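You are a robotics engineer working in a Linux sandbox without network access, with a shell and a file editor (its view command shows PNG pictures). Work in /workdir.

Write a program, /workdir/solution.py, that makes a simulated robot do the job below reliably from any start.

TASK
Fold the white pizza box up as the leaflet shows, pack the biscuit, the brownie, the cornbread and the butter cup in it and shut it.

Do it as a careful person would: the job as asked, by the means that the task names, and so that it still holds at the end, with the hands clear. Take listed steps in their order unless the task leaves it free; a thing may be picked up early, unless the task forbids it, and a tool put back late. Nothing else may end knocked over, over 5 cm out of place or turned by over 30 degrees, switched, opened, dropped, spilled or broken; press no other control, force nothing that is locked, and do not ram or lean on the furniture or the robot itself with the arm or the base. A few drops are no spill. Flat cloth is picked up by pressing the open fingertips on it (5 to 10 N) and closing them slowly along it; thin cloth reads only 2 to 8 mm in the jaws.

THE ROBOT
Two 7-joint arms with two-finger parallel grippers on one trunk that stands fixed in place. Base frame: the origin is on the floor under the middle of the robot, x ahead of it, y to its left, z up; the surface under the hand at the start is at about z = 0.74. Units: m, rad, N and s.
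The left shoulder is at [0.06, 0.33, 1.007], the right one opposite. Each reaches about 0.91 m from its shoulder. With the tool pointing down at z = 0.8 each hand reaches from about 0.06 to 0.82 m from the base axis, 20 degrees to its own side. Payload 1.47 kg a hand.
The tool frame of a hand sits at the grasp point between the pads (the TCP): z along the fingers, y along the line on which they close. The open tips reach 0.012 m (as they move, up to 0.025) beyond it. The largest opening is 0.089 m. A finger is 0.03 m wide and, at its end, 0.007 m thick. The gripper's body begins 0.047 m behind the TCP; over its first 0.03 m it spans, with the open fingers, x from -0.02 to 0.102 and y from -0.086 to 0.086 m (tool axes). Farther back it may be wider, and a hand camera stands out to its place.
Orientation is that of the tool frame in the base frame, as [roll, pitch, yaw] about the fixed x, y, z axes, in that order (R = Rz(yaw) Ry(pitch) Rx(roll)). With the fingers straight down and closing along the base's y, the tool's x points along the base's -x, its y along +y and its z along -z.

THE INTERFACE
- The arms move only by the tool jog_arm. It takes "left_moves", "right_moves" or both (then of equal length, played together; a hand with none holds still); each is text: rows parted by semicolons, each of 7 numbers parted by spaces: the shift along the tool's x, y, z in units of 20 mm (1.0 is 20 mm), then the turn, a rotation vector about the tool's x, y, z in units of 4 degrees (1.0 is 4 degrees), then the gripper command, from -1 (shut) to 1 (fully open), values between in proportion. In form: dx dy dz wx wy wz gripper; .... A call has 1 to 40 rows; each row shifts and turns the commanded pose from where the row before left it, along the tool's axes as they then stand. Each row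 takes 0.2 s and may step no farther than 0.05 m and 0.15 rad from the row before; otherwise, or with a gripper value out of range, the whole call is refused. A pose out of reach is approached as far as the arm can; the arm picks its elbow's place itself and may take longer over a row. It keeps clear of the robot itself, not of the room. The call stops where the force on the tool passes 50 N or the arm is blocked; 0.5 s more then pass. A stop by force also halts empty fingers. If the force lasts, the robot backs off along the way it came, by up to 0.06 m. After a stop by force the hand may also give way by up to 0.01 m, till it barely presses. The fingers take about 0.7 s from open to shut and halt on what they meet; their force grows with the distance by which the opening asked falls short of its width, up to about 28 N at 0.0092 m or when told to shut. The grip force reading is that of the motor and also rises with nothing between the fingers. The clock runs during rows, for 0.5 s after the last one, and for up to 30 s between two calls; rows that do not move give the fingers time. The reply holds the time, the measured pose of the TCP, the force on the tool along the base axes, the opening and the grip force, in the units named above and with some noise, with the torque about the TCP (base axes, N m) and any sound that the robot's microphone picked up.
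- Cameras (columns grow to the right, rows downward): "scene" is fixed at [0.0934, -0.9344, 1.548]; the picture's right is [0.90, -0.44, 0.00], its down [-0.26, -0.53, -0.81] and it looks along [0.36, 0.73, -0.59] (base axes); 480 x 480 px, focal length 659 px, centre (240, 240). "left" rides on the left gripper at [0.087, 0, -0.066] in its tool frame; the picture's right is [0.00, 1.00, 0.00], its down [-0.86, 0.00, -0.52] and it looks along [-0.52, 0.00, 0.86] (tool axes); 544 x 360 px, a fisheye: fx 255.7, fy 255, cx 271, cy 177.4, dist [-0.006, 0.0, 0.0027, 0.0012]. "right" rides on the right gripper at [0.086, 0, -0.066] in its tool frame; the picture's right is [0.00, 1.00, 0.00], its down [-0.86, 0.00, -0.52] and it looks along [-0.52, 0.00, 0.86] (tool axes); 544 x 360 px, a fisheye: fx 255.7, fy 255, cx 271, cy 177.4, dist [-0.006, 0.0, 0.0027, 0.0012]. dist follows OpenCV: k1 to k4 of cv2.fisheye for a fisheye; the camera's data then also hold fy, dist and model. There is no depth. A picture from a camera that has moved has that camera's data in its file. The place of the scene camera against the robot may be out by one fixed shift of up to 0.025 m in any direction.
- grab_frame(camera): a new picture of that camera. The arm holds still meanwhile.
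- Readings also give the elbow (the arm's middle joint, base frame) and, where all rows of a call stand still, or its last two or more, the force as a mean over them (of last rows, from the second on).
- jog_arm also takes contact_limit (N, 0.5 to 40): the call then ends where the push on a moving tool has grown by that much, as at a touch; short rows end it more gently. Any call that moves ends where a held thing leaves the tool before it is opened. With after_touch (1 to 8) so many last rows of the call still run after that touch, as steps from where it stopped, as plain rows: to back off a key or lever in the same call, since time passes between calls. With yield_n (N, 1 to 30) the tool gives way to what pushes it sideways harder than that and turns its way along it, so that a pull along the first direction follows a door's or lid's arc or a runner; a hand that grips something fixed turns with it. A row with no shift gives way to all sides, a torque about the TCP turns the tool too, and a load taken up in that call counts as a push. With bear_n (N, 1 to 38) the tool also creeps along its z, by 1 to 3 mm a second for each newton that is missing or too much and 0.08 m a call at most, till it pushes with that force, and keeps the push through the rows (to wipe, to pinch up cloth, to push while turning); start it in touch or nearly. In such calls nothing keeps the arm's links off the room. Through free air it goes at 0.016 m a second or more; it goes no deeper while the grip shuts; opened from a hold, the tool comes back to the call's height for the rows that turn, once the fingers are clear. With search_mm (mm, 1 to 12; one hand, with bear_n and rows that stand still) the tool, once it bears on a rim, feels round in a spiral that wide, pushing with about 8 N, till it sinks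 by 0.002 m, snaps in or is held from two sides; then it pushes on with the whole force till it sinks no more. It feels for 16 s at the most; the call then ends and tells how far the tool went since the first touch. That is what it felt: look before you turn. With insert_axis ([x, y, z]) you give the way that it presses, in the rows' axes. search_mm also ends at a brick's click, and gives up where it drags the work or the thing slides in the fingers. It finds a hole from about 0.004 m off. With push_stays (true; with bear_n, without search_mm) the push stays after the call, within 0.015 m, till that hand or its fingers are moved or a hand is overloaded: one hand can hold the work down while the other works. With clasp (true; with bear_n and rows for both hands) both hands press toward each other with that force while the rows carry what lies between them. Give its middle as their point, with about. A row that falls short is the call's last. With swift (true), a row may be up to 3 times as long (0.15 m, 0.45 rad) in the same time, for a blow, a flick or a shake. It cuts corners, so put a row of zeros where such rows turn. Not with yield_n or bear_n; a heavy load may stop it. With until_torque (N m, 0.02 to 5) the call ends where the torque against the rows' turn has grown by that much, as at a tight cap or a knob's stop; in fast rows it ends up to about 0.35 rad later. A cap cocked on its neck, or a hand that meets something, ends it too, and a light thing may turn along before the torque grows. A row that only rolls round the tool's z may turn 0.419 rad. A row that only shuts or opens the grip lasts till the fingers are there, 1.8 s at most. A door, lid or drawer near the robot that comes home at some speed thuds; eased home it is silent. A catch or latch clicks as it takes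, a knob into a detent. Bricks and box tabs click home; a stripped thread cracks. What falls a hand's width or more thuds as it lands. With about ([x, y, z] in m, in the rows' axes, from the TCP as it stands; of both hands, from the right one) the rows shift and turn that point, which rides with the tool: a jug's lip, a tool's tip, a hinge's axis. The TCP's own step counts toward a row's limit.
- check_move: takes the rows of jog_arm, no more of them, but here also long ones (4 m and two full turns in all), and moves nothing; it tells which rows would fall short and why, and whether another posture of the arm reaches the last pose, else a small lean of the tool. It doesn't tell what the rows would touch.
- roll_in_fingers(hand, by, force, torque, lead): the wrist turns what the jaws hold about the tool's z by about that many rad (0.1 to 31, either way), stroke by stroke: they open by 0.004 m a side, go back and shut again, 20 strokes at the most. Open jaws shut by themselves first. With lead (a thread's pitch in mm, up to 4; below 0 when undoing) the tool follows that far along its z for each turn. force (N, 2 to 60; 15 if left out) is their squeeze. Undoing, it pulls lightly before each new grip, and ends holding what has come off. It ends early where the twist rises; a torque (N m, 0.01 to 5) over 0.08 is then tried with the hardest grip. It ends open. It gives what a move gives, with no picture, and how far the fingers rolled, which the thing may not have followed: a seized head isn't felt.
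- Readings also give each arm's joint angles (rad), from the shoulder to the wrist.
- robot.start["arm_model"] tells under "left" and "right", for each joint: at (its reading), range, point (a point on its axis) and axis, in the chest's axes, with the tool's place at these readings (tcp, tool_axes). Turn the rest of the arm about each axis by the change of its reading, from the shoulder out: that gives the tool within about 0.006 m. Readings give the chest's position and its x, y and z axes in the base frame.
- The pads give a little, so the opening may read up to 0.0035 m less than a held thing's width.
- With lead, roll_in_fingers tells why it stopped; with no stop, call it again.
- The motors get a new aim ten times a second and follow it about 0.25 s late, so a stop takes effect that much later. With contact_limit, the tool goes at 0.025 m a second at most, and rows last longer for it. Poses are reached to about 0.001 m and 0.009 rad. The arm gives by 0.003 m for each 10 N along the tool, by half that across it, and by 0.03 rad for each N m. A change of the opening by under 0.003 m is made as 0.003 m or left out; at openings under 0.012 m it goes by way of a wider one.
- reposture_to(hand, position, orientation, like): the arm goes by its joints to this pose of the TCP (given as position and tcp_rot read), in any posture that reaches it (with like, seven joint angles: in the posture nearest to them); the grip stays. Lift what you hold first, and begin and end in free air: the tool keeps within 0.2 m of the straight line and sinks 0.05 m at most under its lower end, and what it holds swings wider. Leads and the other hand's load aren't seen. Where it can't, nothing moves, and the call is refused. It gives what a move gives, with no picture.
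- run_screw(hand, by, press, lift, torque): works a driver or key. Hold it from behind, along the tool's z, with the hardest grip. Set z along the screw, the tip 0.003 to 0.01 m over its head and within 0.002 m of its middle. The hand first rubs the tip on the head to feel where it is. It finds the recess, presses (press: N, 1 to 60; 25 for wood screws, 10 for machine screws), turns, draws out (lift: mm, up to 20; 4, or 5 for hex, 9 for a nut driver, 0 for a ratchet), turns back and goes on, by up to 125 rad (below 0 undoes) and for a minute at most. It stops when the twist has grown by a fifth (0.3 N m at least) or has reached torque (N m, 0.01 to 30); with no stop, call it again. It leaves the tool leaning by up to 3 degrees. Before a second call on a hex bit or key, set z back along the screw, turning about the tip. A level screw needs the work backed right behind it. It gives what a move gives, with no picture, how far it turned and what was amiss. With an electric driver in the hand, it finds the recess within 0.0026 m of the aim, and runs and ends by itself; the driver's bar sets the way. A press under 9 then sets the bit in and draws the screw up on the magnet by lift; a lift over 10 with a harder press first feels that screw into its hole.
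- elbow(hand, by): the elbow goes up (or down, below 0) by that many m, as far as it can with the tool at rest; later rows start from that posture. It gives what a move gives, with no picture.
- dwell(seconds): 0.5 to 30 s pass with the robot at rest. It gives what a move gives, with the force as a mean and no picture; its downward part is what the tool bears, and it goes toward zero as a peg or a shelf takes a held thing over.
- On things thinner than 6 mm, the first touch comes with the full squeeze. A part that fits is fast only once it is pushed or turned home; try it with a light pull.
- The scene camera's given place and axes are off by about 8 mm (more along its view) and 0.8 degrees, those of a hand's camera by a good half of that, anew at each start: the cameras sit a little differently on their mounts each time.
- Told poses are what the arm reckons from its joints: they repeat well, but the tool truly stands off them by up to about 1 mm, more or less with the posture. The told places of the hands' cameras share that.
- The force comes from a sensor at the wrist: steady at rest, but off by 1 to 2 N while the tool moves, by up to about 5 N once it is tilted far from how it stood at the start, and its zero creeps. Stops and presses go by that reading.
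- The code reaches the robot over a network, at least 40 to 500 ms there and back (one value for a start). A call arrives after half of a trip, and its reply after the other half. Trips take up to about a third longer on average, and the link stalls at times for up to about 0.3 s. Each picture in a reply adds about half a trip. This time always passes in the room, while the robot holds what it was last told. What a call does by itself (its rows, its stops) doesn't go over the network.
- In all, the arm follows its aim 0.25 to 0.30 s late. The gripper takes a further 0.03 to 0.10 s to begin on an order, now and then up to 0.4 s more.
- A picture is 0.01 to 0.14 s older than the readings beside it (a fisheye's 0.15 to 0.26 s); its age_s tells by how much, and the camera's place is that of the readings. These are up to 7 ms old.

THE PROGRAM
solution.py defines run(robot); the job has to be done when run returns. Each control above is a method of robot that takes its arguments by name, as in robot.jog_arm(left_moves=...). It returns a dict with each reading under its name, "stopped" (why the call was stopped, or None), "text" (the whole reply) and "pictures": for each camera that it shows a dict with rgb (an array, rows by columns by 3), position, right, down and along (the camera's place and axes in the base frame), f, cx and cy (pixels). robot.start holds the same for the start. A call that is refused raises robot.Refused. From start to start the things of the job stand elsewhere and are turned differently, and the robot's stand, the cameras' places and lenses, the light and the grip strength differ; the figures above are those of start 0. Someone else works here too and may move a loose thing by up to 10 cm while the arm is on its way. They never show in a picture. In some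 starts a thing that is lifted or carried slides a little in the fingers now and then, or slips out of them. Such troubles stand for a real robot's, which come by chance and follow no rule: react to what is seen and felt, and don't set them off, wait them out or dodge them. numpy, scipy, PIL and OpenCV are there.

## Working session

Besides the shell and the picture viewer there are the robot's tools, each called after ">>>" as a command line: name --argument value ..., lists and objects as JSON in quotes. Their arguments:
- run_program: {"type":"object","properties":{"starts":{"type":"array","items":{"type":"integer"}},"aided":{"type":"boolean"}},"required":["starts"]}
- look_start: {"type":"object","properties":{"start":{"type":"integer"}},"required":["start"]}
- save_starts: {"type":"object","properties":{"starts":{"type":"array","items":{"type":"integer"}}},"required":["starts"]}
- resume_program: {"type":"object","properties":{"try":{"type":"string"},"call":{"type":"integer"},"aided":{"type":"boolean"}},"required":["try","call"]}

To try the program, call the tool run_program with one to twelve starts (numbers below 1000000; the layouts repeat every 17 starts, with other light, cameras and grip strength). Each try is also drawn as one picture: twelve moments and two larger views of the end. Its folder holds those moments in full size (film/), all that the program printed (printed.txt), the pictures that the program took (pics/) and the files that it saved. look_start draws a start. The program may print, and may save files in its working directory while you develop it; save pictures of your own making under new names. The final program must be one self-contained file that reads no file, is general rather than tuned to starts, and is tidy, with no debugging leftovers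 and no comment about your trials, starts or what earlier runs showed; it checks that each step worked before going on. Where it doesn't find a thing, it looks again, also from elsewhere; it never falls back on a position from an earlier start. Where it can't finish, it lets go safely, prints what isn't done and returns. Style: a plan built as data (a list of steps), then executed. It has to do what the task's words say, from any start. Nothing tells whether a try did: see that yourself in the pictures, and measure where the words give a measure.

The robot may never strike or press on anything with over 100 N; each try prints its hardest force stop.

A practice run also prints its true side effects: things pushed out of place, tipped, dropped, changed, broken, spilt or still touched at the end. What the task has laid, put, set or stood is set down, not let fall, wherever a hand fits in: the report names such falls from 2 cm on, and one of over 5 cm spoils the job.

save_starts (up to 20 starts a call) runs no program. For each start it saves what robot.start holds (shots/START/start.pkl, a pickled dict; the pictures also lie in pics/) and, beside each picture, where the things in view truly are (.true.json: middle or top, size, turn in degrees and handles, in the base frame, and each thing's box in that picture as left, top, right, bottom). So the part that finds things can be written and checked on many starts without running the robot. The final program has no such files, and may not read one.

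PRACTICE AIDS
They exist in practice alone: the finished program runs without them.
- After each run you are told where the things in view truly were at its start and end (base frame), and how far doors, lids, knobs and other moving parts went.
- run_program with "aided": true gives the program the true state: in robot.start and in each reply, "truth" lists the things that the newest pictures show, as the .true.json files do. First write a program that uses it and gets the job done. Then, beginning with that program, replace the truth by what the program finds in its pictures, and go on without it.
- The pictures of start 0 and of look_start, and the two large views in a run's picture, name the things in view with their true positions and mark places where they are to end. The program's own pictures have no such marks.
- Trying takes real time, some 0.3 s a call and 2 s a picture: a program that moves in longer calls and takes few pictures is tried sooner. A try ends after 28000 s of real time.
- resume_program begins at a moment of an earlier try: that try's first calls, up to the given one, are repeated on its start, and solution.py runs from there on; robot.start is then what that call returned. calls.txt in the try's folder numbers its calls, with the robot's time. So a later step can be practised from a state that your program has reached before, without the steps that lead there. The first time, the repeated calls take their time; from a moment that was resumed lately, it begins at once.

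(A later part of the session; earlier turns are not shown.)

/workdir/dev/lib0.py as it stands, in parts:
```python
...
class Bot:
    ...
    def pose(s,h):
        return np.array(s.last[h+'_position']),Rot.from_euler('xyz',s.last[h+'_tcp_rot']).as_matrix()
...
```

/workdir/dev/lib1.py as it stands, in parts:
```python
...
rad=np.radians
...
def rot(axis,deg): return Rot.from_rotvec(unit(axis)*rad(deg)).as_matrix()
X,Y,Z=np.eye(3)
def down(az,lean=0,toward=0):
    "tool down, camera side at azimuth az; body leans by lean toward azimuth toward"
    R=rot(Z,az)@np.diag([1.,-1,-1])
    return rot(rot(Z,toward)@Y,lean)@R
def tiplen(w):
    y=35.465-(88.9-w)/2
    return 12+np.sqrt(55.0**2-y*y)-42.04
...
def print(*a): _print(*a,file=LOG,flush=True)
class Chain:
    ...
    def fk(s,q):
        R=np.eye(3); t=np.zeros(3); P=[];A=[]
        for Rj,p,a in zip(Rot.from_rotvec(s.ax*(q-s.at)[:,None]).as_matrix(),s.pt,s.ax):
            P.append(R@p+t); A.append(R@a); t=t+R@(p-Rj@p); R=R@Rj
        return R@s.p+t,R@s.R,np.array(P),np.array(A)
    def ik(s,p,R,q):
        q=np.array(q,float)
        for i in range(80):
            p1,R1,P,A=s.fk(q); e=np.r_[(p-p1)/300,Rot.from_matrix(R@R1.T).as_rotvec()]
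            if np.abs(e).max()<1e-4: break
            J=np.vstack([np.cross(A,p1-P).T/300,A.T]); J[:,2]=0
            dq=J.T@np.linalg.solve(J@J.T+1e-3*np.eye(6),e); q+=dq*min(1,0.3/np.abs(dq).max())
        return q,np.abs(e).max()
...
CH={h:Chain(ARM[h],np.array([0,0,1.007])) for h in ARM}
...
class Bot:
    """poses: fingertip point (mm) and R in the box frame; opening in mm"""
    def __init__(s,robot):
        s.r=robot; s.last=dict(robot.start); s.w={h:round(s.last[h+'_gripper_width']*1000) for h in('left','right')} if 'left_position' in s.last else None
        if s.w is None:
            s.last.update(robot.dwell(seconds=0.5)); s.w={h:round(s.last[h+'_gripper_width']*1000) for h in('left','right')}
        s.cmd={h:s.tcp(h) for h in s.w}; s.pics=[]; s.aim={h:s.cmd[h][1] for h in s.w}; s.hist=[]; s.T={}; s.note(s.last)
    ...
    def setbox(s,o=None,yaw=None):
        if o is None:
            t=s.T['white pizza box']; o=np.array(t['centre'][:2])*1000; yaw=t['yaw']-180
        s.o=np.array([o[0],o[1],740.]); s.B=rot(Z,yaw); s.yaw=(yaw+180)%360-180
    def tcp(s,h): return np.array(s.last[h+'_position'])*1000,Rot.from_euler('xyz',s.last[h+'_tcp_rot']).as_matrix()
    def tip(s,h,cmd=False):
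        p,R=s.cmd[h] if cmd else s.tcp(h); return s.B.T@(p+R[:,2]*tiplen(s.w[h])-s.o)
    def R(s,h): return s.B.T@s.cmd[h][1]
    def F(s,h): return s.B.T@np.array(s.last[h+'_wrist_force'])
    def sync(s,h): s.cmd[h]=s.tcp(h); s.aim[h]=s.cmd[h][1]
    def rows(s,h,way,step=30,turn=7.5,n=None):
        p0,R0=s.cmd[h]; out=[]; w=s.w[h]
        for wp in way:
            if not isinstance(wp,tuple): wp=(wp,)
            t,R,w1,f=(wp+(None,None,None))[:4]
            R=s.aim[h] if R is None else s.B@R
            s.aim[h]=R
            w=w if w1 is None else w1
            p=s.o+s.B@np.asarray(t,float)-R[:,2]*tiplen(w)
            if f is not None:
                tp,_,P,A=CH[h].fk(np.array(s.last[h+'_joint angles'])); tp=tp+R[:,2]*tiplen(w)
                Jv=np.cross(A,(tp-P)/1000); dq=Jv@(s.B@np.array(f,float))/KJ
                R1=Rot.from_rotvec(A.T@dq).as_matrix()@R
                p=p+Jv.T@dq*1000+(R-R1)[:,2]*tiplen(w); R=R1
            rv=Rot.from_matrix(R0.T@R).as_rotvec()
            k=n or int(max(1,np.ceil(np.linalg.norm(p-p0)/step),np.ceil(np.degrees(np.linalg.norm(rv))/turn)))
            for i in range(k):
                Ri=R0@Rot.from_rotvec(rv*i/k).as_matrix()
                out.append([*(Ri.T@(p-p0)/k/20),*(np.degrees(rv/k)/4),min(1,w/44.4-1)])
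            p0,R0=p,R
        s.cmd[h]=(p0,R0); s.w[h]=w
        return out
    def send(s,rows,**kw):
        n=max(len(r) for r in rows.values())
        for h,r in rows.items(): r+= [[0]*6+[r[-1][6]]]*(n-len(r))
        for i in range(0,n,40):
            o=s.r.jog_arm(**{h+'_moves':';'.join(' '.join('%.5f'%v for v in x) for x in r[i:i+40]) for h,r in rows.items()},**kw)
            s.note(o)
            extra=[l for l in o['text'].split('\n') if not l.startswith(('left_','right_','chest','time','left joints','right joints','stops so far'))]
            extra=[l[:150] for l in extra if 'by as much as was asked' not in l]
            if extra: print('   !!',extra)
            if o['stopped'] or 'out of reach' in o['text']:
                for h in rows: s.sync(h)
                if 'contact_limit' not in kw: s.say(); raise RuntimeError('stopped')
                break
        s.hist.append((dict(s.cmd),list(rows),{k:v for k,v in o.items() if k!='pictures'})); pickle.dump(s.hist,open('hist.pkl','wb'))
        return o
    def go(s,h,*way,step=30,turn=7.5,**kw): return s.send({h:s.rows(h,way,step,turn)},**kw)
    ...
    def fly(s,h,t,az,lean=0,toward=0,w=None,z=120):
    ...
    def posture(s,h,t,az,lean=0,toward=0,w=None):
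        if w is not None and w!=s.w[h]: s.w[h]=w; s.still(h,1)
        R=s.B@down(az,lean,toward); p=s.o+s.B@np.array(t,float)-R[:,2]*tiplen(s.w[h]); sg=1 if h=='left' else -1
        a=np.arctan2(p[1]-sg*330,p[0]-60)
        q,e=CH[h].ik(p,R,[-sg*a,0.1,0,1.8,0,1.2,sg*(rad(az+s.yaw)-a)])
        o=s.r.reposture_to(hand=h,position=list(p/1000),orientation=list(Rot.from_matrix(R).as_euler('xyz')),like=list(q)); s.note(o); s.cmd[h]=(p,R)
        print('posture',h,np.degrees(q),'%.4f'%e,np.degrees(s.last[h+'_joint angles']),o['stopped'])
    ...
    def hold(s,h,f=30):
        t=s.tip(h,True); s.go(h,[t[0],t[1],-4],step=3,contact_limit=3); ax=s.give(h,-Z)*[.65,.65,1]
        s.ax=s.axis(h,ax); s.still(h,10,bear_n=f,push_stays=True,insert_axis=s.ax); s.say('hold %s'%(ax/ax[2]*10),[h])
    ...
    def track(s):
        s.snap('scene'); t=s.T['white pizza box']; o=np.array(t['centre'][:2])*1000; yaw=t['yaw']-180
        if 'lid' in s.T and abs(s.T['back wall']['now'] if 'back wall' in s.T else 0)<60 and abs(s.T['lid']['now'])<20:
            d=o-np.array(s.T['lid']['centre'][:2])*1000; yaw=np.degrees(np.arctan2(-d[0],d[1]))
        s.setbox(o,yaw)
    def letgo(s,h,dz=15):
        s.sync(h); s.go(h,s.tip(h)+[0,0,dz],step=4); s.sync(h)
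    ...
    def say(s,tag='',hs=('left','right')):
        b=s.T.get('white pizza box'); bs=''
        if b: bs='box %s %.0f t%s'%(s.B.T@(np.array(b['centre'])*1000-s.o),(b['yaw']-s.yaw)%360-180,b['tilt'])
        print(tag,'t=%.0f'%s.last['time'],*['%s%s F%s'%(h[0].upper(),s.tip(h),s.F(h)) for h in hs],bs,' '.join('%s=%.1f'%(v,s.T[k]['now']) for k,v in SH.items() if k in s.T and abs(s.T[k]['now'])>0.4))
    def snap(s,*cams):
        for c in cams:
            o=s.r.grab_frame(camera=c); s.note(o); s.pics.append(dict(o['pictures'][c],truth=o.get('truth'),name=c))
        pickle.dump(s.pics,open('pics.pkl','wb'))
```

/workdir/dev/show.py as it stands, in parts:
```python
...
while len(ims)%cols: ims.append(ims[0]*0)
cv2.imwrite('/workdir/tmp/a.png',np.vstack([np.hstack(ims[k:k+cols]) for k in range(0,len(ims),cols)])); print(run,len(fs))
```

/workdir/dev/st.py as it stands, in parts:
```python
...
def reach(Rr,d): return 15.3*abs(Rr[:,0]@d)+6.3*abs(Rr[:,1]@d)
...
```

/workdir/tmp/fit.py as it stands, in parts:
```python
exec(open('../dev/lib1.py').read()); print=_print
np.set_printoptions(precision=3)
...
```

```bash
cd /workdir; for r in $(ls -d runs/*|tail -3); do echo $r; cat $r/log.txt | cut -c1-170| grep -v '^posture\|^right_\|^chest\|^left_'; done
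```

```text
runs/022_start1
hold [ 1.9 -3.4 10. ] t=22 L[-20.7  25.5  10.6] F[-0.7  0.1 26.6] box [-0.2 -1.   1. ] 1 t0 
lean0 0.0 az 161.51894570789187
touch t=29 R[-163.2  -10.5    0.1] F[-0.1 -0.1  0.2] box [0. 0. 1.] 0 t0 
[  86.5  -22.1  -87.7  159.1  -47.6   30.9 -132.8]
pre t=31 R[-154.2   -9.7    1.3] F[-8.5 -0.1 -0.3] box [0. 0. 1.] 0 t0 rs=1.0
bear t=33 R[-150.   -10.3    1.1] F[-10.5  -2.5   0.7] box [4.6 2.  1. ] 1 t0 
lifted t=37 R[-103.6  -10.1   27.2] F[-0.   0.3  0.3] box [12.3  4.3  1. ] 2 t0 
dwell t=38 R[-104.  -10.   27.] F[-0.   0.3  0.3] box [12.3  4.3  1. ] 2 t0 
still t=39 R[-104.  -10.   27.] F[-0.1  0.3  0.3] box [12.3  4.3  1. ] 2 t0 
off t=40 L[-14.2  30.2  10.6] F[ 3.6  3.9 26.9] R[-119.    -9.5   26.5] F[-0.   0.3  0.3] box [12.3  4.3  1. ] 2 t0 
lean0 0.0 az 162.65802788981975
   !! ['stopped in row 8 (right hand): the force on the tool passed its limit at 69 N (the readings are from after the stop) (hand on the other arm); the comm']
 t=43 L[ 2.2 34.9 11.1] F[4.4 1.2 1.7] R[-27.3  -1.5  63. ] F[-7.1 -1.   2.2] box [22.2  5.4  1. ] 0 t0 
runs/022_start12
hold [ 4.4 -2.7 10. ] t=22 L[-20.7  25.2   9.3] F[ 4.3 -2.5 25.4] box [0. 0. 1.] 0 t0 
lean0 0.0 az 180
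touch t=29 R[-162.7   -9.9   -3.4] F[ 0.2  0.3 -0.1] box [0. 0. 1.] 0 t0 
[  88.7   -0.6  -42.5  159.6   -0.7   20.9 -125.1]
pre t=32 R[-154.5   -9.7    1.2] F[-7.5 -1.5  0. ] box [0. 0. 1.] 0 t0 
bear t=34 R[-153.2  -10.3    1.2] F[-12.8  -1.1   1.4] box [2.  0.3 1. ] 1 t0 
lifted t=38 R[-122.9   -7.5   23.9] F[0.1 0.4 0.1] box [7.6 3.1 1. ] 3 t0 
dwell t=39 R[-123.2   -7.5   23.8] F[0.2 0.3 0.1] box [7.6 3.1 1. ] 3 t0 
still t=40 R[-123.2   -7.5   23.8] F[-0.   0.2  0. ] box [7.6 3.1 1. ] 3 t0 
off t=42 L[-18.5  27.8   9.1] F[ 5.2  0.6 26.6] R[-138.   -8.   24.] F[ 0.  -0.1  0.1] box [7.6 3.1 1. ] 3 t0 
lean0 0.0 az 180
   !! ['stopped in row 7 (right hand): the force on the tool passed its limit at 51 N (the readings are from after the stop) (hand on the other arm); the comm']
 t=44 L[-22.6  28.2  10.3] F[1.9 0.2 1.6] R[-53.7  -3.7  70.7] F[-2.5  0.3  0.7] box [1.8 2.2 1. ] 0 t0 
runs/022_start4
hold [ 2.4 -2.3 10. ] t=24 L[-20.4  25.8   9.5] F[-0.1  0.6 25.7] box [-0.1 -1.   1. ] 0 t0 
lean0 0.0 az 170.94719150483084
touch t=32 R[-163.    -9.2    0.6] F[ 0.4 -0.2 -0.1] box [0. 0. 1.] 0 t0 
[ 123.5  -36.4 -114.1  133.8  -52.5   42.8 -129. ]
pre t=35 R[-153.6  -10.8    1.4] F[-9.4 -1.1  0.3] box [0. 0. 1.] 0 t0 
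bear t=36 R[-150.6  -11.5    1.4] F[-12.   -2.5   3.2] box [3.2 1.7 1. ] 0 t0 
lifted t=40 R[-63.3 -10.3  35. ] F[-3.9 -0.9  0.4] box [4.2 1.6 1. ] 1 t0 
dwell t=42 R[-63.4 -10.4  35.1] F[-3.9 -0.8  0.3] box [4.2 1.6 1. ] 1 t0 
still t=43 R[-63.4 -10.4  35.1] F[-3.9 -0.8  0.3] box [4.2 1.6 1. ] 1 t0 
off t=45 L[-17.7  27.8   9.6] F[ 1.8  0.6 26.3] R[-78.2 -10.3  35.4] F[-0.  -0.2 -0.1] box [4.2 1.6 1. ] 1 t0 
lean0 -11.855104209039284 az 168.21050520317948
   !! ['stopped in row 7 (right hand): the force on the tool passed its limit at 74 N (the readings are from after the stop) (hand on the other arm); the comm']
 t=48 L[ 6.2 41.3 10.3] F[-0.8 -1.2  4.3] R[-12.2   6.6  64.5] F[-0.   0.6 -0.2] box [39.3 16.3  2. ] -2 t0 
```

```bash
cd /workdir; cat > dev/e8.py <<'E'
def run(robot):
    b=Bot(robot); b.setbox([528,-17.5],-2.7)
    b.posture(R,[-150,-150,200],0,w=0); b.posture(L,[20,150,140],90,25,100,w=0)
    b.fly(L,[70,0,14],90,25,100); b.hold(L,30)
    def st(): return '(%.1f %.1f|%.1f %.1f|%.1f)'%(*(b.tip(R)+Q@off)[[0,2]],*b.F(R)[[0,2]],b.T['right side']['now'])
    for az,lean,P,z,w in [(0,0,6,0,0),(0,0,10,0,0),(0,0,15,0,0),(0,0,10,1.2,0),(-4,0,10,0,0),(-12,0,10,0,0),(-30,0,10,0,0),(0,8,10,0,0),(0,-8,10,0,0),(0,0,10,0,88),(0,0,10,0,30),(-90,0,8,0,88),(-90,0,8,0,0),(0,2,10,0,0)]:
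        b.track(); R0=down(az); Q=rot(Y,-lean); off=X*(reach(R0,X) if not(az==-90 and w) else -w/2)
        wp=lambda c,f=0,fz=0:(np.array(c,float)-Q@off,Q@R0,w,[f,0,fz])
        b.go(R,wp([-145,-10,12])); b.go(R,wp([-145,-10,-3]),step=3,contact_limit=2.5); z0=(b.tip(R)+Q@off)[2]+z; s=''
        b.go(R,wp([-145,-10,z0+.3]),wp([-139,-10,z0]),wp([-139,-10,z0],P,-2.5 if z==0 else -1.5),step=2); s+=st()
        for dz in (2.5,5,8):
            b.go(R,wp([-139+dz*dz/94,-10,z0+dz],P,-1+dz/4),step=1); s+=st()
        print(az,lean,P,z,w,s)
        b.go(R,wp([-146,-10,12]),wp([-130,-10,12]),wp([-130,-10,z0+1.5-z]),wp([-130,-10,12]),step=8)
E
cat dev/lib1.py dev/st.py dev/e8.py > solution.py
```

```text
(no output)
```

>>> run_program --starts '[0]' --aided true

```text
start 0: the program ran to its end; ended at 203 s after 120 calls; force stops 0; side effects: pie box is still touched; picture: runs/023_start0/film.png
truly, at the start (base frame, m): white pizza box middle [0.528, -0.017, 0.741], turned 177.0 degrees; biscuit middle [0.417, 0.245, 0.752], turned -11.0 degrees; white pizza box inside top [0.528, -0.019, 0.743], turned 177.0 degrees; brownie middle [0.585, 0.233, 0.751], turned 6.0 degrees; cornbread middle [0.771, 0.185, 0.752], turned 85.0 degrees; butter cup middle [0.681, 0.189, 0.75], turned 15.0 degrees; white pizza box right back ear middle [0.407, -0.132, 0.741], turned to 0.0 degrees (shut 90.0, open 0.0); white pizza box back wall middle [0.522, -0.138, 0.741], turned to -0.0 degrees (shut 90.0, open 0.0); white pizza box right side middle [0.413, -0.012, 0.741], turned to 0.0 degrees (shut 90.0, open 0.0); white pizza box right lid wing middle [0.411, -0.252, 0.741], turned to 0.0 degrees (shut 90.0, open 0.0); white pizza box lid middle [0.517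, -0.253, 0.741], turned to 0.0 degrees (shut 90.0, open 0.0); white pizza box left back ear middle [0.638, -0.143, 0.741], turned to 0.0 degrees (shut 90.0, open 0.0); white pizza box left side middle [0.644, -0.023, 0.741], turned to 0.0 degrees (shut 90.0, open 0.0); white pizza box right front ear middle [0.419, 0.11, 0.741], turned to -0.0 degrees (shut 90.0, open 0.0); white pizza box left lid wing middle [0.622, -0.262, 0.741], turned to 0.0 degrees (shut 90.0, open 0.0); white pizza box front wall middle [0.534, 0.103, 0.741], turned to -0.0 degrees (shut 90.0, open 0.0)
truly, at the end (base frame, m): white pizza box middle [0.531, -0.019, 0.741], turned 179.0 degrees; biscuit middle [0.417, 0.245, 0.752], turned -11.0 degrees; white pizza box inside top [0.531, -0.02, 0.743], turned 179.0 degrees; brownie middle [0.585, 0.233, 0.751], turned 6.0 degrees; cornbread middle [0.771, 0.185, 0.752], turned 85.0 degrees; butter cup middle [0.681, 0.189, 0.75], turned 15.0 degrees; white pizza box right side middle [0.416, -0.016, 0.741], turned to -0.0 degrees (shut 90.0, open 0.0); white pizza box left side middle [0.647, -0.021, 0.742], turned to 0.0 degrees (shut 90.0, open 0.0); white pizza box right back ear middle [0.413, -0.136, 0.742], turned to 0.1 degrees (shut 90.0, open 0.0); white pizza box left front ear middle [0.65, 0.101, 0.742], turned to -0.0 degrees (shut 90.0, open 0.0); white pizza box front wall middle [0.534, 0.102, 0.742], turned to 0.0 degrees (shut 90.0, open 0.0); white pizza box right front ear middle [0.419, 0.107, 0.742], turned to 0.1 degrees (shut 90.0, open 0.0); white pizza box left back ear middle [0.644, -0.142, 0.742], turned to 0.0 degrees (shut 90.0, open 0.0); white pizza box back wall middle [0.528, -0.139, 0.741], turned to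 0.0 degrees (shut 90.0, open 0.0); white pizza box wall top middle [0.535, 0.13, 0.742], turned to -0.0 degrees (shut 90.0, open 0.0); white pizza box inner wall middle [0.536, 0.157, 0.742], turned to -0.0 degrees (shut 90.0, open 0.0)
truly, parts that move: white pizza box right back ear turns from 90 (shut) to 0 (open) degrees: 0 at the start, 0 to 0.1 on the way, 0.1 at the end; white pizza box back wall turns from 90 (shut) to 0 (open) degrees: -0 at the start, -0 to -0 on the way, 0 at the end; white pizza box right side turns from 90 (shut) to 0 (open) degrees: 0 at the start, 0 to 9.2 on the way, -0 at the end; white pizza box right lid wing turns from 90 (shut) to 0 (open) degrees: 0 at the start, 0 to 0 on the way, 0 at the end; white pizza box lid turns from 90 (shut) to 0 (open) degrees: 0 at the start, 0 to 0 on the way, 0 at the end; white pizza box left back ear turns from 90 (shut) to 0 (open) degrees: 0 at the start, 0 to 0 on the way, 0 at the end; white pizza box left side turns from 90 (shut) to 0 (open) degrees: 0 at the start, 0 to 0 on the way, 0 at the end; white pizza box right front ear turns from 90 (shut) to 0 (open) degrees: -0 at the start, -0 to 0.1 on the way, 0.1 at the end
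```

```bash
cd /workdir; for r in $(ls -d runs/*|tail -1); do echo $r; cat $r/log.txt | cut -c1-170| grep -v '^posture'; done
```

```text
runs/023_start0
hold [ 3.9 -1.9 10. ] t=22 L[70.1 -0.   8.7] F[-0.1 -1.4 32.6] box [ 1.  -0.5  1. ] -0 t0 
0 0 6 0 0 (-139.5 -0.0|-7.3 2.8|-0.0)(-139.7 1.3|-6.9 -0.9|1.3)(-139.4 3.5|-7.4 -1.7|3.9)(-138.8 6.8|-7.0 -2.3|7.9)
0 0 10 0 0 (-139.3 0.4|-9.0 0.9|-0.0)(-139.1 2.4|-9.8 -1.3|2.2)(-138.8 4.9|-8.1 -1.7|5.2)(-138.4 7.3|-8.8 -2.4|8.1)
0 0 15 0 0 (-138.8 0.3|-13.5 -0.5|0.0)(-138.2 2.0|-13.4 -1.1|2.3)(-137.9 5.4|-12.2 -1.6|6.1)(-137.5 7.6|-12.6 -2.3|9.1)
0 0 10 1.2 0 (-139.0 1.2|-9.8 0.3|0.1)(-138.8 2.8|-9.5 -1.4|2.1)(-138.5 5.4|-9.5 -1.6|5.4)(-138.0 8.6|-9.1 -2.4|9.0)
-4 0 10 0 0 (-138.5 0.4|-8.2 -0.5|0.1)(-138.5 2.4|-8.3 -1.1|2.6)(-138.1 4.7|-8.6 -0.1|5.4)(-137.7 7.3|-8.7 -2.2|8.5)
-12 0 10 0 0 (-138.8 0.7|-8.3 -0.1|0.2)(-138.8 2.3|-8.4 -1.0|2.4)(-138.6 4.3|-9.0 -1.7|4.8)(-138.0 7.9|-9.4 -1.9|9.1)
-30 0 10 0 0 (-138.2 0.5|-6.9 -0.6|0.5)(-137.8 2.6|-7.3 -1.3|2.7)(-137.5 4.9|-7.3 -1.7|5.6)(-137.2 7.8|-7.0 -2.7|9.2)
0 8 10 0 0 (-133.4 5.6|0.0 -0.2|-0.0)(-132.8 9.5|0.3 0.2|-0.0)(-132.5 11.9|0.1 0.0|-0.0)(-132.3 15.9|0.4 -0.3|-0.0)
0 -8 10 0 0 (-139.8 0.2|-10.6 3.3|-0.0)(-139.4 2.1|-9.4 -0.6|2.1)(-139.4 4.0|-10.3 -1.0|4.6)(-138.9 6.8|-9.8 -1.8|7.8)
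0 0 10 0 88 (-139.2 0.3|-8.7 1.1|0.0)(-139.2 2.5|-8.6 -1.1|2.8)(-138.8 4.8|-8.4 -1.9|5.5)(-138.4 7.8|-9.0 -2.3|8.7)
0 0 10 0 30 (-139.1 0.6|-8.9 0.1|0.0)(-139.2 2.2|-8.8 -1.2|2.2)(-139.0 4.5|-9.3 -1.8|4.7)(-138.4 7.2|-10.0 -2.2|8.2)
-90 0 8 0 88 (-134.6 4.4|0.0 -0.3|-0.0)(-133.3 8.2|0.0 -0.1|-0.0)(-132.9 10.8|0.1 0.0|-0.0)(-131.7 14.2|0.0 -0.3|-0.0)
-90 0 8 0 0 (-138.7 0.2|-7.1 1.0|0.0)(-139.0 2.5|-7.3 -1.0|2.9)(-138.6 4.1|-7.7 -1.7|4.7)(-138.2 6.7|-8.3 -2.0|7.9)
0 2 10 0 0 (-139.0 1.2|-8.6 -0.1|0.2)(-138.7 3.1|-8.6 -0.8|2.3)(-138.5 5.9|-8.6 -1.4|5.8)(-138.1 8.6|-10.3 -2.1|8.6)
```

```bash
cd /workdir; cat > dev/fake.py <<'E'
"""kinematic stand-in: reports reach problems and arm-arm clearance"""
import sys,os,pickle,numpy as np,traceback
from scipy.spatial.transform import Rotation as Rot
os.chdir('/workdir/tmp')
G={}; exec(open('../dev/lib1.py').read(),G); CH=G['CH']; tiplen=G['tiplen']
LAY=pickle.load(open('../dev/layouts.pkl','rb'))
def boxes(w):
    t=tiplen(w); z=lambda h:24.5-h
    return np.array([[-15,15,-12-w/2,12+w/2,t-45,t],[-15,15,-49-.42*w,49+.42*w,t-80,t-52],[-33,33,-52,52,z(175),z(71)],[70,102,-20,20,z(110),z(73)],[33,85,-8,8,z(150),z(110)],[-62,-30,-20,20,z(150),z(105)]])
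def pts(B):
    g=np.array([[i,j,k] for i in (0,.25,.5,.75,1) for j in (0,.25,.5,.75,1) for k in (0,.33,.66,1)])
    return np.vstack([b[::2]+g*(b[1::2]-b[::2]) for b in B])
def shape(h,q,w):
    p,R,P,A=CH[h].fk(q); f=p-R[:,2]*175; k=p-R[:,2]*247
    seg=lambda a,b,n:a+np.linspace(0,1,n)[:,None]*(b-a)
    return p,R,boxes(w),np.vstack([seg(f,k,4),seg(k,P[5],4),seg(P[5],P[3],14),seg(P[3],P[1],8)])
def sdf(s,X):
    p,R,B,C=s; x=(X-p)@R
    d=np.linalg.norm(np.maximum(np.maximum(B[:,None,::2]-x,x-B[:,None,1::2]),0),axis=2).min(0)
    return np.minimum(d,np.linalg.norm(X[:,None]-C,axis=2).min(1)-48)
def clear(a,b):
    return min(min(sdf(y,x[0]+pts(x[2])@x[1].T).min(),sdf(y,x[3]).min()-48) for x,y in((a,b),(b,a)))
class Fake:
    class Refused(Exception): pass
    def __init__(s,n):
        s.start=pickle.load(open(f'../shots/{n}/start.pkl','rb')); T=dict(LAY[n])
        for k in G['SH']: T['white pizza box '+k]={'name':'white pizza box '+k,'now':0,'centre':None}
        del T['white pizza box lid']; s.truth=list(T.values()); s.start['truth']=s.truth; s.t=0
        s.q={h:np.array(s.start[h+'_joint angles']) for h in CH}; s.w={h:88.8 for h in CH}; s.rep={}
        s.pose={h:(np.array(s.start[h+'_position'])*1000,Rot.from_euler('xyz',s.start[h+'_tcp_rot']).as_matrix()) for h in CH}
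    def out(s,stop=None):
        o={'time':s.t,'stopped':stop,'text':'','truth':s.truth,'pictures':s.start['pictures']}
        for h,(p,R) in s.pose.items(): o.update({h+'_position':p/1000,h+'_tcp_rot':Rot.from_matrix(R).as_euler('xyz'),h+'_joint angles':s.q[h],h+'_gripper_width':s.w[h]/1000,h+'_wrist_force':[0,0,0],h+'_moment':[0,0,0],h+'_grasp_force':0})
        return o
    def put(s,h,p,R,like=None):
        q=np.array(s.q[h] if like is None else like); q[2]=0; s.pose[h]=(p,R); s.q[h],e=CH[h].ik(p,R,q); return e
    def look(s,hs,e):
        tag='>'.join('%s:%d'%(f.name,f.lineno) for f in traceback.extract_stack() if f.filename=='sol' and f.name not in('send','go','fly','still'))
        r=s.rep.setdefault(tag,[999,0,0,0]); r[0]=min(r[0],clear(*[shape(h,s.q[h],s.w[h]) for h in CH])); r[1]=max(r[1],e*300)
        for h in hs:
            P=CH[h].fk(s.q[h])[2]; r[2]=max(r[2],np.linalg.norm(P[5]-P[1])); r[3]=max(r[3],abs(np.degrees(s.q[h][6])))
            if (s.q[h]<CH[h].rng[:,0]).any() or (s.q[h]>CH[h].rng[:,1]).any(): r[1]=99
    def jog_arm(s,left_moves=None,right_moves=None,contact_limit=None,**kw):
        M={h:[np.array(r.split(),float) for r in m.split(';')] for h,m in(('left',left_moves),('right',right_moves)) if m}; s.t+=1
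        for i in range(len(list(M.values())[0])):
            e=0; s.t+=.2
            for h in M:
                r=M[h][i]; p,R=s.pose[h]; s.w[h]=(r[6]+1)*44.4; p=p+R@r[:3]*20; R=R@Rot.from_rotvec(np.radians(r[3:6]*4)).as_matrix(); e=max(e,s.put(h,p,R))
                if contact_limit:
                    s.t+=max(0,np.linalg.norm(r[:3])*20/25-.2)
                    if p[2]+R[2,2]*tiplen(s.w[h])-15*abs(R[2,0])-(6.3+s.w[h]/2)*abs(R[2,1])<740: return s.out('touch')
            s.look(M,e)
        return s.out()
    def reposture_to(s,hand,position,orientation,like=None):
        s.t+=5; s.look([hand],s.put(hand,np.array(position)*1000,Rot.from_euler('xyz',orientation).as_matrix(),like)); return s.out()
    def dwell(s,seconds): s.t+=seconds; return s.out()
    def grab_frame(s,camera): return s.out()
if __name__=='__main__':
    src=open('../solution.py').read(); tot={}
    for n in eval(sys.argv[1]):
        S={}; exec(compile(src,'sol','exec'),S); f=Fake(n)
        try: S['run'](f)
        except Exception: print(n,traceback.format_exc()[-400:])
        for k,r in f.rep.items(): tot.setdefault(k,[]).append((n,*r))
    print('time %.0f'%f.t)
    for k,v in tot.items():
        v=np.array(v); i=[v[:,1].argmin(),v[:,2].argmax(),v[:,3].argmax(),v[:,4].argmax()]; bad=[v[i[0],1]<15,v[i[1],2]>1,v[i[2],3]>632,v[i[3],4]>130]
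        if any(bad): print(k,*['%s %.0f(#%d)'%(t,v[j,c+1],v[j,0]) for c,(t,j,x) in enumerate(zip(('clear','ikerr','wrist','q7'),i,bad)) if x])
E
cat > dev/st.py <<'E'
L,R='left','right'
cs=lambda a:np.cos(rad(a)); sn=lambda a:np.sin(rad(a))
def polar(b,h,t):
    p=(b.o+b.B@np.array(t,float))[:2]-[60,330 if h==L else -330]
    return np.hypot(*p),np.degrees(np.arctan2(p[1],p[0]))-b.yaw
def ease(b,h,t,lim=700):
    r,a=polar(b,h,t); return max(0,r-lim)/4.3,a+180
def corner(Rr,d):
    "fingertip corner that leads along d"
    return Rr@(np.array([15.3,6.3,0])*np.clip((d@Rr)*8,-1,1))
def lift(b,h,E,d,az,path,f=12,lean0=0):
    "path: (dp,lean,push,fz)"
    d=np.array(d,float); a=np.cross(Z,d); E=np.array([E[0],E[1],0.]); k=corner(down(az),d)
    def wp(c,lean=0,push=0,fz=0):
        Q=rot(a,-lean-lean0); return (c-Q@k,Q@down(az),None,push*d+fz*Z)
    b.fly(h,wp(E-7*d+5*Z)[0],az,-lean0,np.degrees(np.arctan2(d[1],d[0])),z=70)
    o=b.go(h,wp(E-7*d-4*Z),step=2.5,contact_limit=2.5)
    t=E+Z*(max(b.tip(h)[2]-wp(E)[0][2],-0.7) if o['stopped'] else 0.5)
    b.go(h,wp(t-7*d+.5*Z),wp(t),wp(t,0,f,-f/4.5),step=2); b.say('pre',[h])
    b.go(h,*[wp(t+dp,*r) for dp,*r in path],step=6); b.say('lifted',[h])
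def side_at(sg,V,a,az,lean=0,f=0):
    "sg -1 near, +1 far"
    d=-sg*X; e=-d*cs(a)+Z*sn(a); n=-d*sn(a)-Z*cs(a)
    Q=rot(np.cross(Z,d),-lean)
    c=np.array([91*sg,V,1.4])+1.4*n+(e*47.5-5*Q@Z if a<90-lean else e*np.interp(a,[90,120],[42,40]))
    return (c-Q@corner(down(az),d),Q@down(az),None,-n*f)
def side(b,sg,V,az=-40):
    r=47; d=-sg*X; lean=np.clip((700-polar(b,R,[154*sg,V,0])[0])/5,0,15 if sg<0 else 0)
    arc=lambda a:d*r*(1-cs(a))+Z*r*sn(a)
    lift(b,R,[139*sg,V],d,az,[(arc(a),np.clip(a-4,0,lean),np.interp(a,[0,10,20,45],[13,17,17,8]),np.interp(a,[0,12,45],[-2,1.5,1])) for a in (2,4,6,9,12,15,18,22,26,30,35,40,45)],13)
    b.go(R,*[side_at(sg,V,a,az,np.clip(120-a,0,lean),3) for a in np.linspace(55,140,10)]); b.dwell(6); b.say('peak',[R])
    b.go(R,*[side_at(sg,V,a,az) for a in (120,100,80,65)]); b.say('back')
def ear(b,h,su,sv,az,top=162):
    H=np.array([91*su,93*sv,10.]); R0=down(az)
    def at(a,out=0,z=0):
        e=sv*Y*cs(a)-su*X*sn(a); n=su*X*cs(a)+sv*Y*sn(a); m=abs(n@R0)
        t=H+38*e+n*(1.4+out+max(15*m[0]+6.3*m[1],8*m[0]+12.5*m[1]))+z*Z
        return t,down(az,*ease(b,h,t))
    t=at(0,22)[0]; b.fly(h,t,az,*ease(b,h,t),z=75)
    b.go(h,*[at(a) for a in np.linspace(0,top,12)],step=14); b.say('ear',[h])
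    b.dwell(2); b.go(h,*[at(a) for a in (140,120,100,80,60)],at(60,0,65)); b.say('ear',[h])
def front(b):
    r=85; arc=lambda a:-Y*r*(1-cs(a))+Z*r*sn(a)
    lift(b,L,[-87,96.5+r],X,40,[(arc(a),np.clip(2*(a-2),0,25),6,np.interp(a,[0,15],[-1,2])) for a in (1.5,3,5,8,11,14,18,22,26,30,35,40,45,50,55,60)],6)
    b.go(L,b.tip(L,True)-18*X,b.tip(L,True)-18*X+30*Z); b.say('off')
def fw_at(U,fw,wt,iw,lean,w=0,s=36,f=0):
    e=lambda a:Y*cs(a)+Z*sn(a); T=fw+wt+iw; n=e(T-90); Q=rot(X,-lean)
    c=np.array([U,96.5,1.4])+48*e(fw)+7*e(fw+wt)+1.4*n+(42.5*e(T)-5*Q@Z if T<90-lean else s*e(T))
    y=Q@Y; k=np.clip(0.5+(n@y)*2,0,1)
    if w is None: w=max(0,(np.array([U,98.5,45])-c)@y-6.3*k)
    return (c+y*(w/2+6.3*k),Q@down(0),w,-n*f)
def roll(b,U=-40):
    b.fly(L,fw_at(U,20,0,0,30)[0]+15*Y,0,30,90,z=100)
    b.go(L,*[fw_at(U,a,0,0,30,f=2) for a in np.linspace(20,90,10)]); b.say('up')
    b.go(L,fw_at(U,90,8,6,30,f=3)); b.dwell(5); b.say('up')
    b.snap('scene','right')
    for wt,iw,lean,w in [(30,12,30,14),(50,12,30,25),(70,12,28,45),(90,12,25,None),(92,30,18,None),(92,45,10,None),(92,60,5,None),(90,75,0,None),(90,90,0,8)]:
        b.go(L,fw_at(U,90,wt,iw,lean,w,f=5 if iw<40 else 2 if iw<70 else 0),step=4); b.say('roll %d %d w%.0f'%(wt,iw,b.last['left_gripper_width']*1000),[L])
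    b.snap('scene','right')
def part1(b):
    b.track(); b.posture(R,[-120,-160,160],-40,w=0); b.posture(L,[-20,150,140],90,25,115,w=0)
    b.fly(L,[35,25,14],90,25,115); b.hold(L,26); b.track()
    side(b,-1,-15)
    b.fly(R,[-100,-170,90],-40,z=90)
    du=polar(b,R,[161,-15,0])[0]-700
    if du>0: b.go(L,b.tip(L,True)-(du+8)*X,step=5,bear_n=12,insert_axis=b.ax); b.say('dragged',[L])
    b.letgo(L); b.track(); b.fly(L,[-40,20,14],90,25,110,z=25); b.hold(L,30); b.track()
    b.fly(R,[130,-130,90],-40,z=90); side(b,1,-20); b.track()
    ear(b,R,1,-1,-60); b.fly(R,[-100,-150,80],-60,z=75); ear(b,R,-1,-1,-60)
    b.fly(R,[0,-50,14],-90,20,-90,z=80); b.hold(R,25); b.letgo(L); b.track()
    b.fly(L,[0,130,80],90,z=80); ear(b,L,1,1,60); ear(b,L,-1,1,60); b.snap('scene','right')
def part2(b):
    b.letgo(R); b.fly(R,[0,25,14],-90,20,-90,z=25); b.hold(R,30); b.track()
    front(b); b.track(); roll(b)
E
cat > dev/e6.py <<'E'
def run(robot):
    b=Bot(robot); part1(b); part2(b)
E
python3 - <<'E'
s=open('/workdir/dev/lib1.py').read()
s=s.replace("pickle.dump(s.hist,open('hist.pkl','wb'))","pass").replace("        pickle.dump(s.pics,open('pics.pkl','wb'))","        if type(s.r).__name__!='Fake': pickle.dump(s.pics,open('pics.pkl','wb'))")
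open('/workdir/dev/lib1.py','w').write(s)
E
cat dev/lib1.py dev/st.py dev/e6.py > solution.py; time python3 dev/fake.py "[0,1,2,3,4,10,11,12]"; wc -l dev/lib1.py
```

```text
time 213
run:228>part1:213>posture:119 ikerr 99(#2) q7 177(#2)
run:228>part1:213>posture:123 q7 143(#1)
run:228>part1:214 ikerr 37(#2) wrist 648(#2) q7 147(#1)
run:228>part1:214>hold:129 ikerr 36(#2) wrist 648(#2) q7 145(#1)
run:228>part1:214>hold:130 ikerr 36(#2) wrist 648(#2) q7 145(#1)
run:228>part1:215>side:182>lift:168 clear 2(#11)
run:228>part1:215>side:182>lift:169 clear 4(#11)
run:228>part1:215>side:182>lift:171 clear 5(#11)
run:228>part1:215>side:182>lift:172 clear 2(#11) q7 146(#11)
run:228>part1:215>side:183 clear 0(#2) q7 142(#11)
run:228>part1:215>side:184 clear 0(#2)
run:228>part1:216 clear -6(#11)
run:228>part1:219>letgo:138 ikerr 17(#2) wrist 648(#2) q7 145(#1)
run:228>part1:219 ikerr 17(#2) wrist 648(#2) q7 151(#1)
run:228>part1:219>hold:129 wrist 637(#2) q7 150(#1)
run:228>part1:219>hold:130 wrist 637(#2) q7 150(#1)
run:228>part1:220 ikerr 6(#4) wrist 648(#4)
run:228>part1:220>side:182>lift:168 ikerr 29(#4) wrist 648(#4)
run:228>part1:220>side:182>lift:169 ikerr 26(#4) wrist 648(#4)
run:228>part1:220>side:182>lift:171 ikerr 26(#4) wrist 648(#4)
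run:228>part1:220>side:182>lift:172 ikerr 20(#10) wrist 648(#10)
run:228>part1:220>side:183 ikerr 99(#10) wrist 649(#4)
run:228>part1:220>side:184 ikerr 99(#10) wrist 645(#10)
run:228>part1:221>ear:191 ikerr 99(#10) wrist 649(#10) q7 130(#11)
run:228>part1:221>ear:192 clear 2(#3) ikerr 99(#10)
run:228>part1:221>ear:193 ikerr 99(#10)
run:228>part1:221 ikerr 99(#10)
run:228>part1:222 ikerr 99(#10)
run:228>part1:222>hold:129 ikerr 99(#10)
run:228>part1:222>hold:130 ikerr 99(#10)
run:228>part1:222>letgo:138 wrist 637(#2) q7 151(#1)
run:228>part1:223 ikerr 47(#2) wrist 647(#2) q7 152(#1)
run:228>part1:223>ear:191 ikerr 38(#2) wrist 647(#2) q7 141(#1)
run:228>part1:223>ear:192 ikerr 11(#2) wrist 649(#2)
run:228>part1:223>ear:193 wrist 639(#2)
run:228>part2:225>letgo:138 ikerr 99(#10)
run:228>part2:225 ikerr 99(#10)
run:228>part2:225>hold:129 ikerr 99(#10)
run:228>part2:225>hold:130 ikerr 99(#10)
run:228>part2:226>front:196>lift:172 q7 155(#3)
run:228>part2:226>front:197 q7 143(#1)
run:228>part2:226>roll:205 wrist 646(#2) q7 140(#1)
run:228>part2:226>roll:206 ikerr 1(#2) wrist 649(#2)
run:228>part2:226>roll:207 ikerr 2(#2) wrist 649(#2)
run:228>part2:226>roll:210 clear 0(#0) ikerr 23(#2) wrist 649(#2)
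run:228>part1:218 ikerr 33(#2) wrist 648(#2)
152 dev/lib1.py
real	0m13.534s
user	0m13.177s
sys	0m0.330s
```

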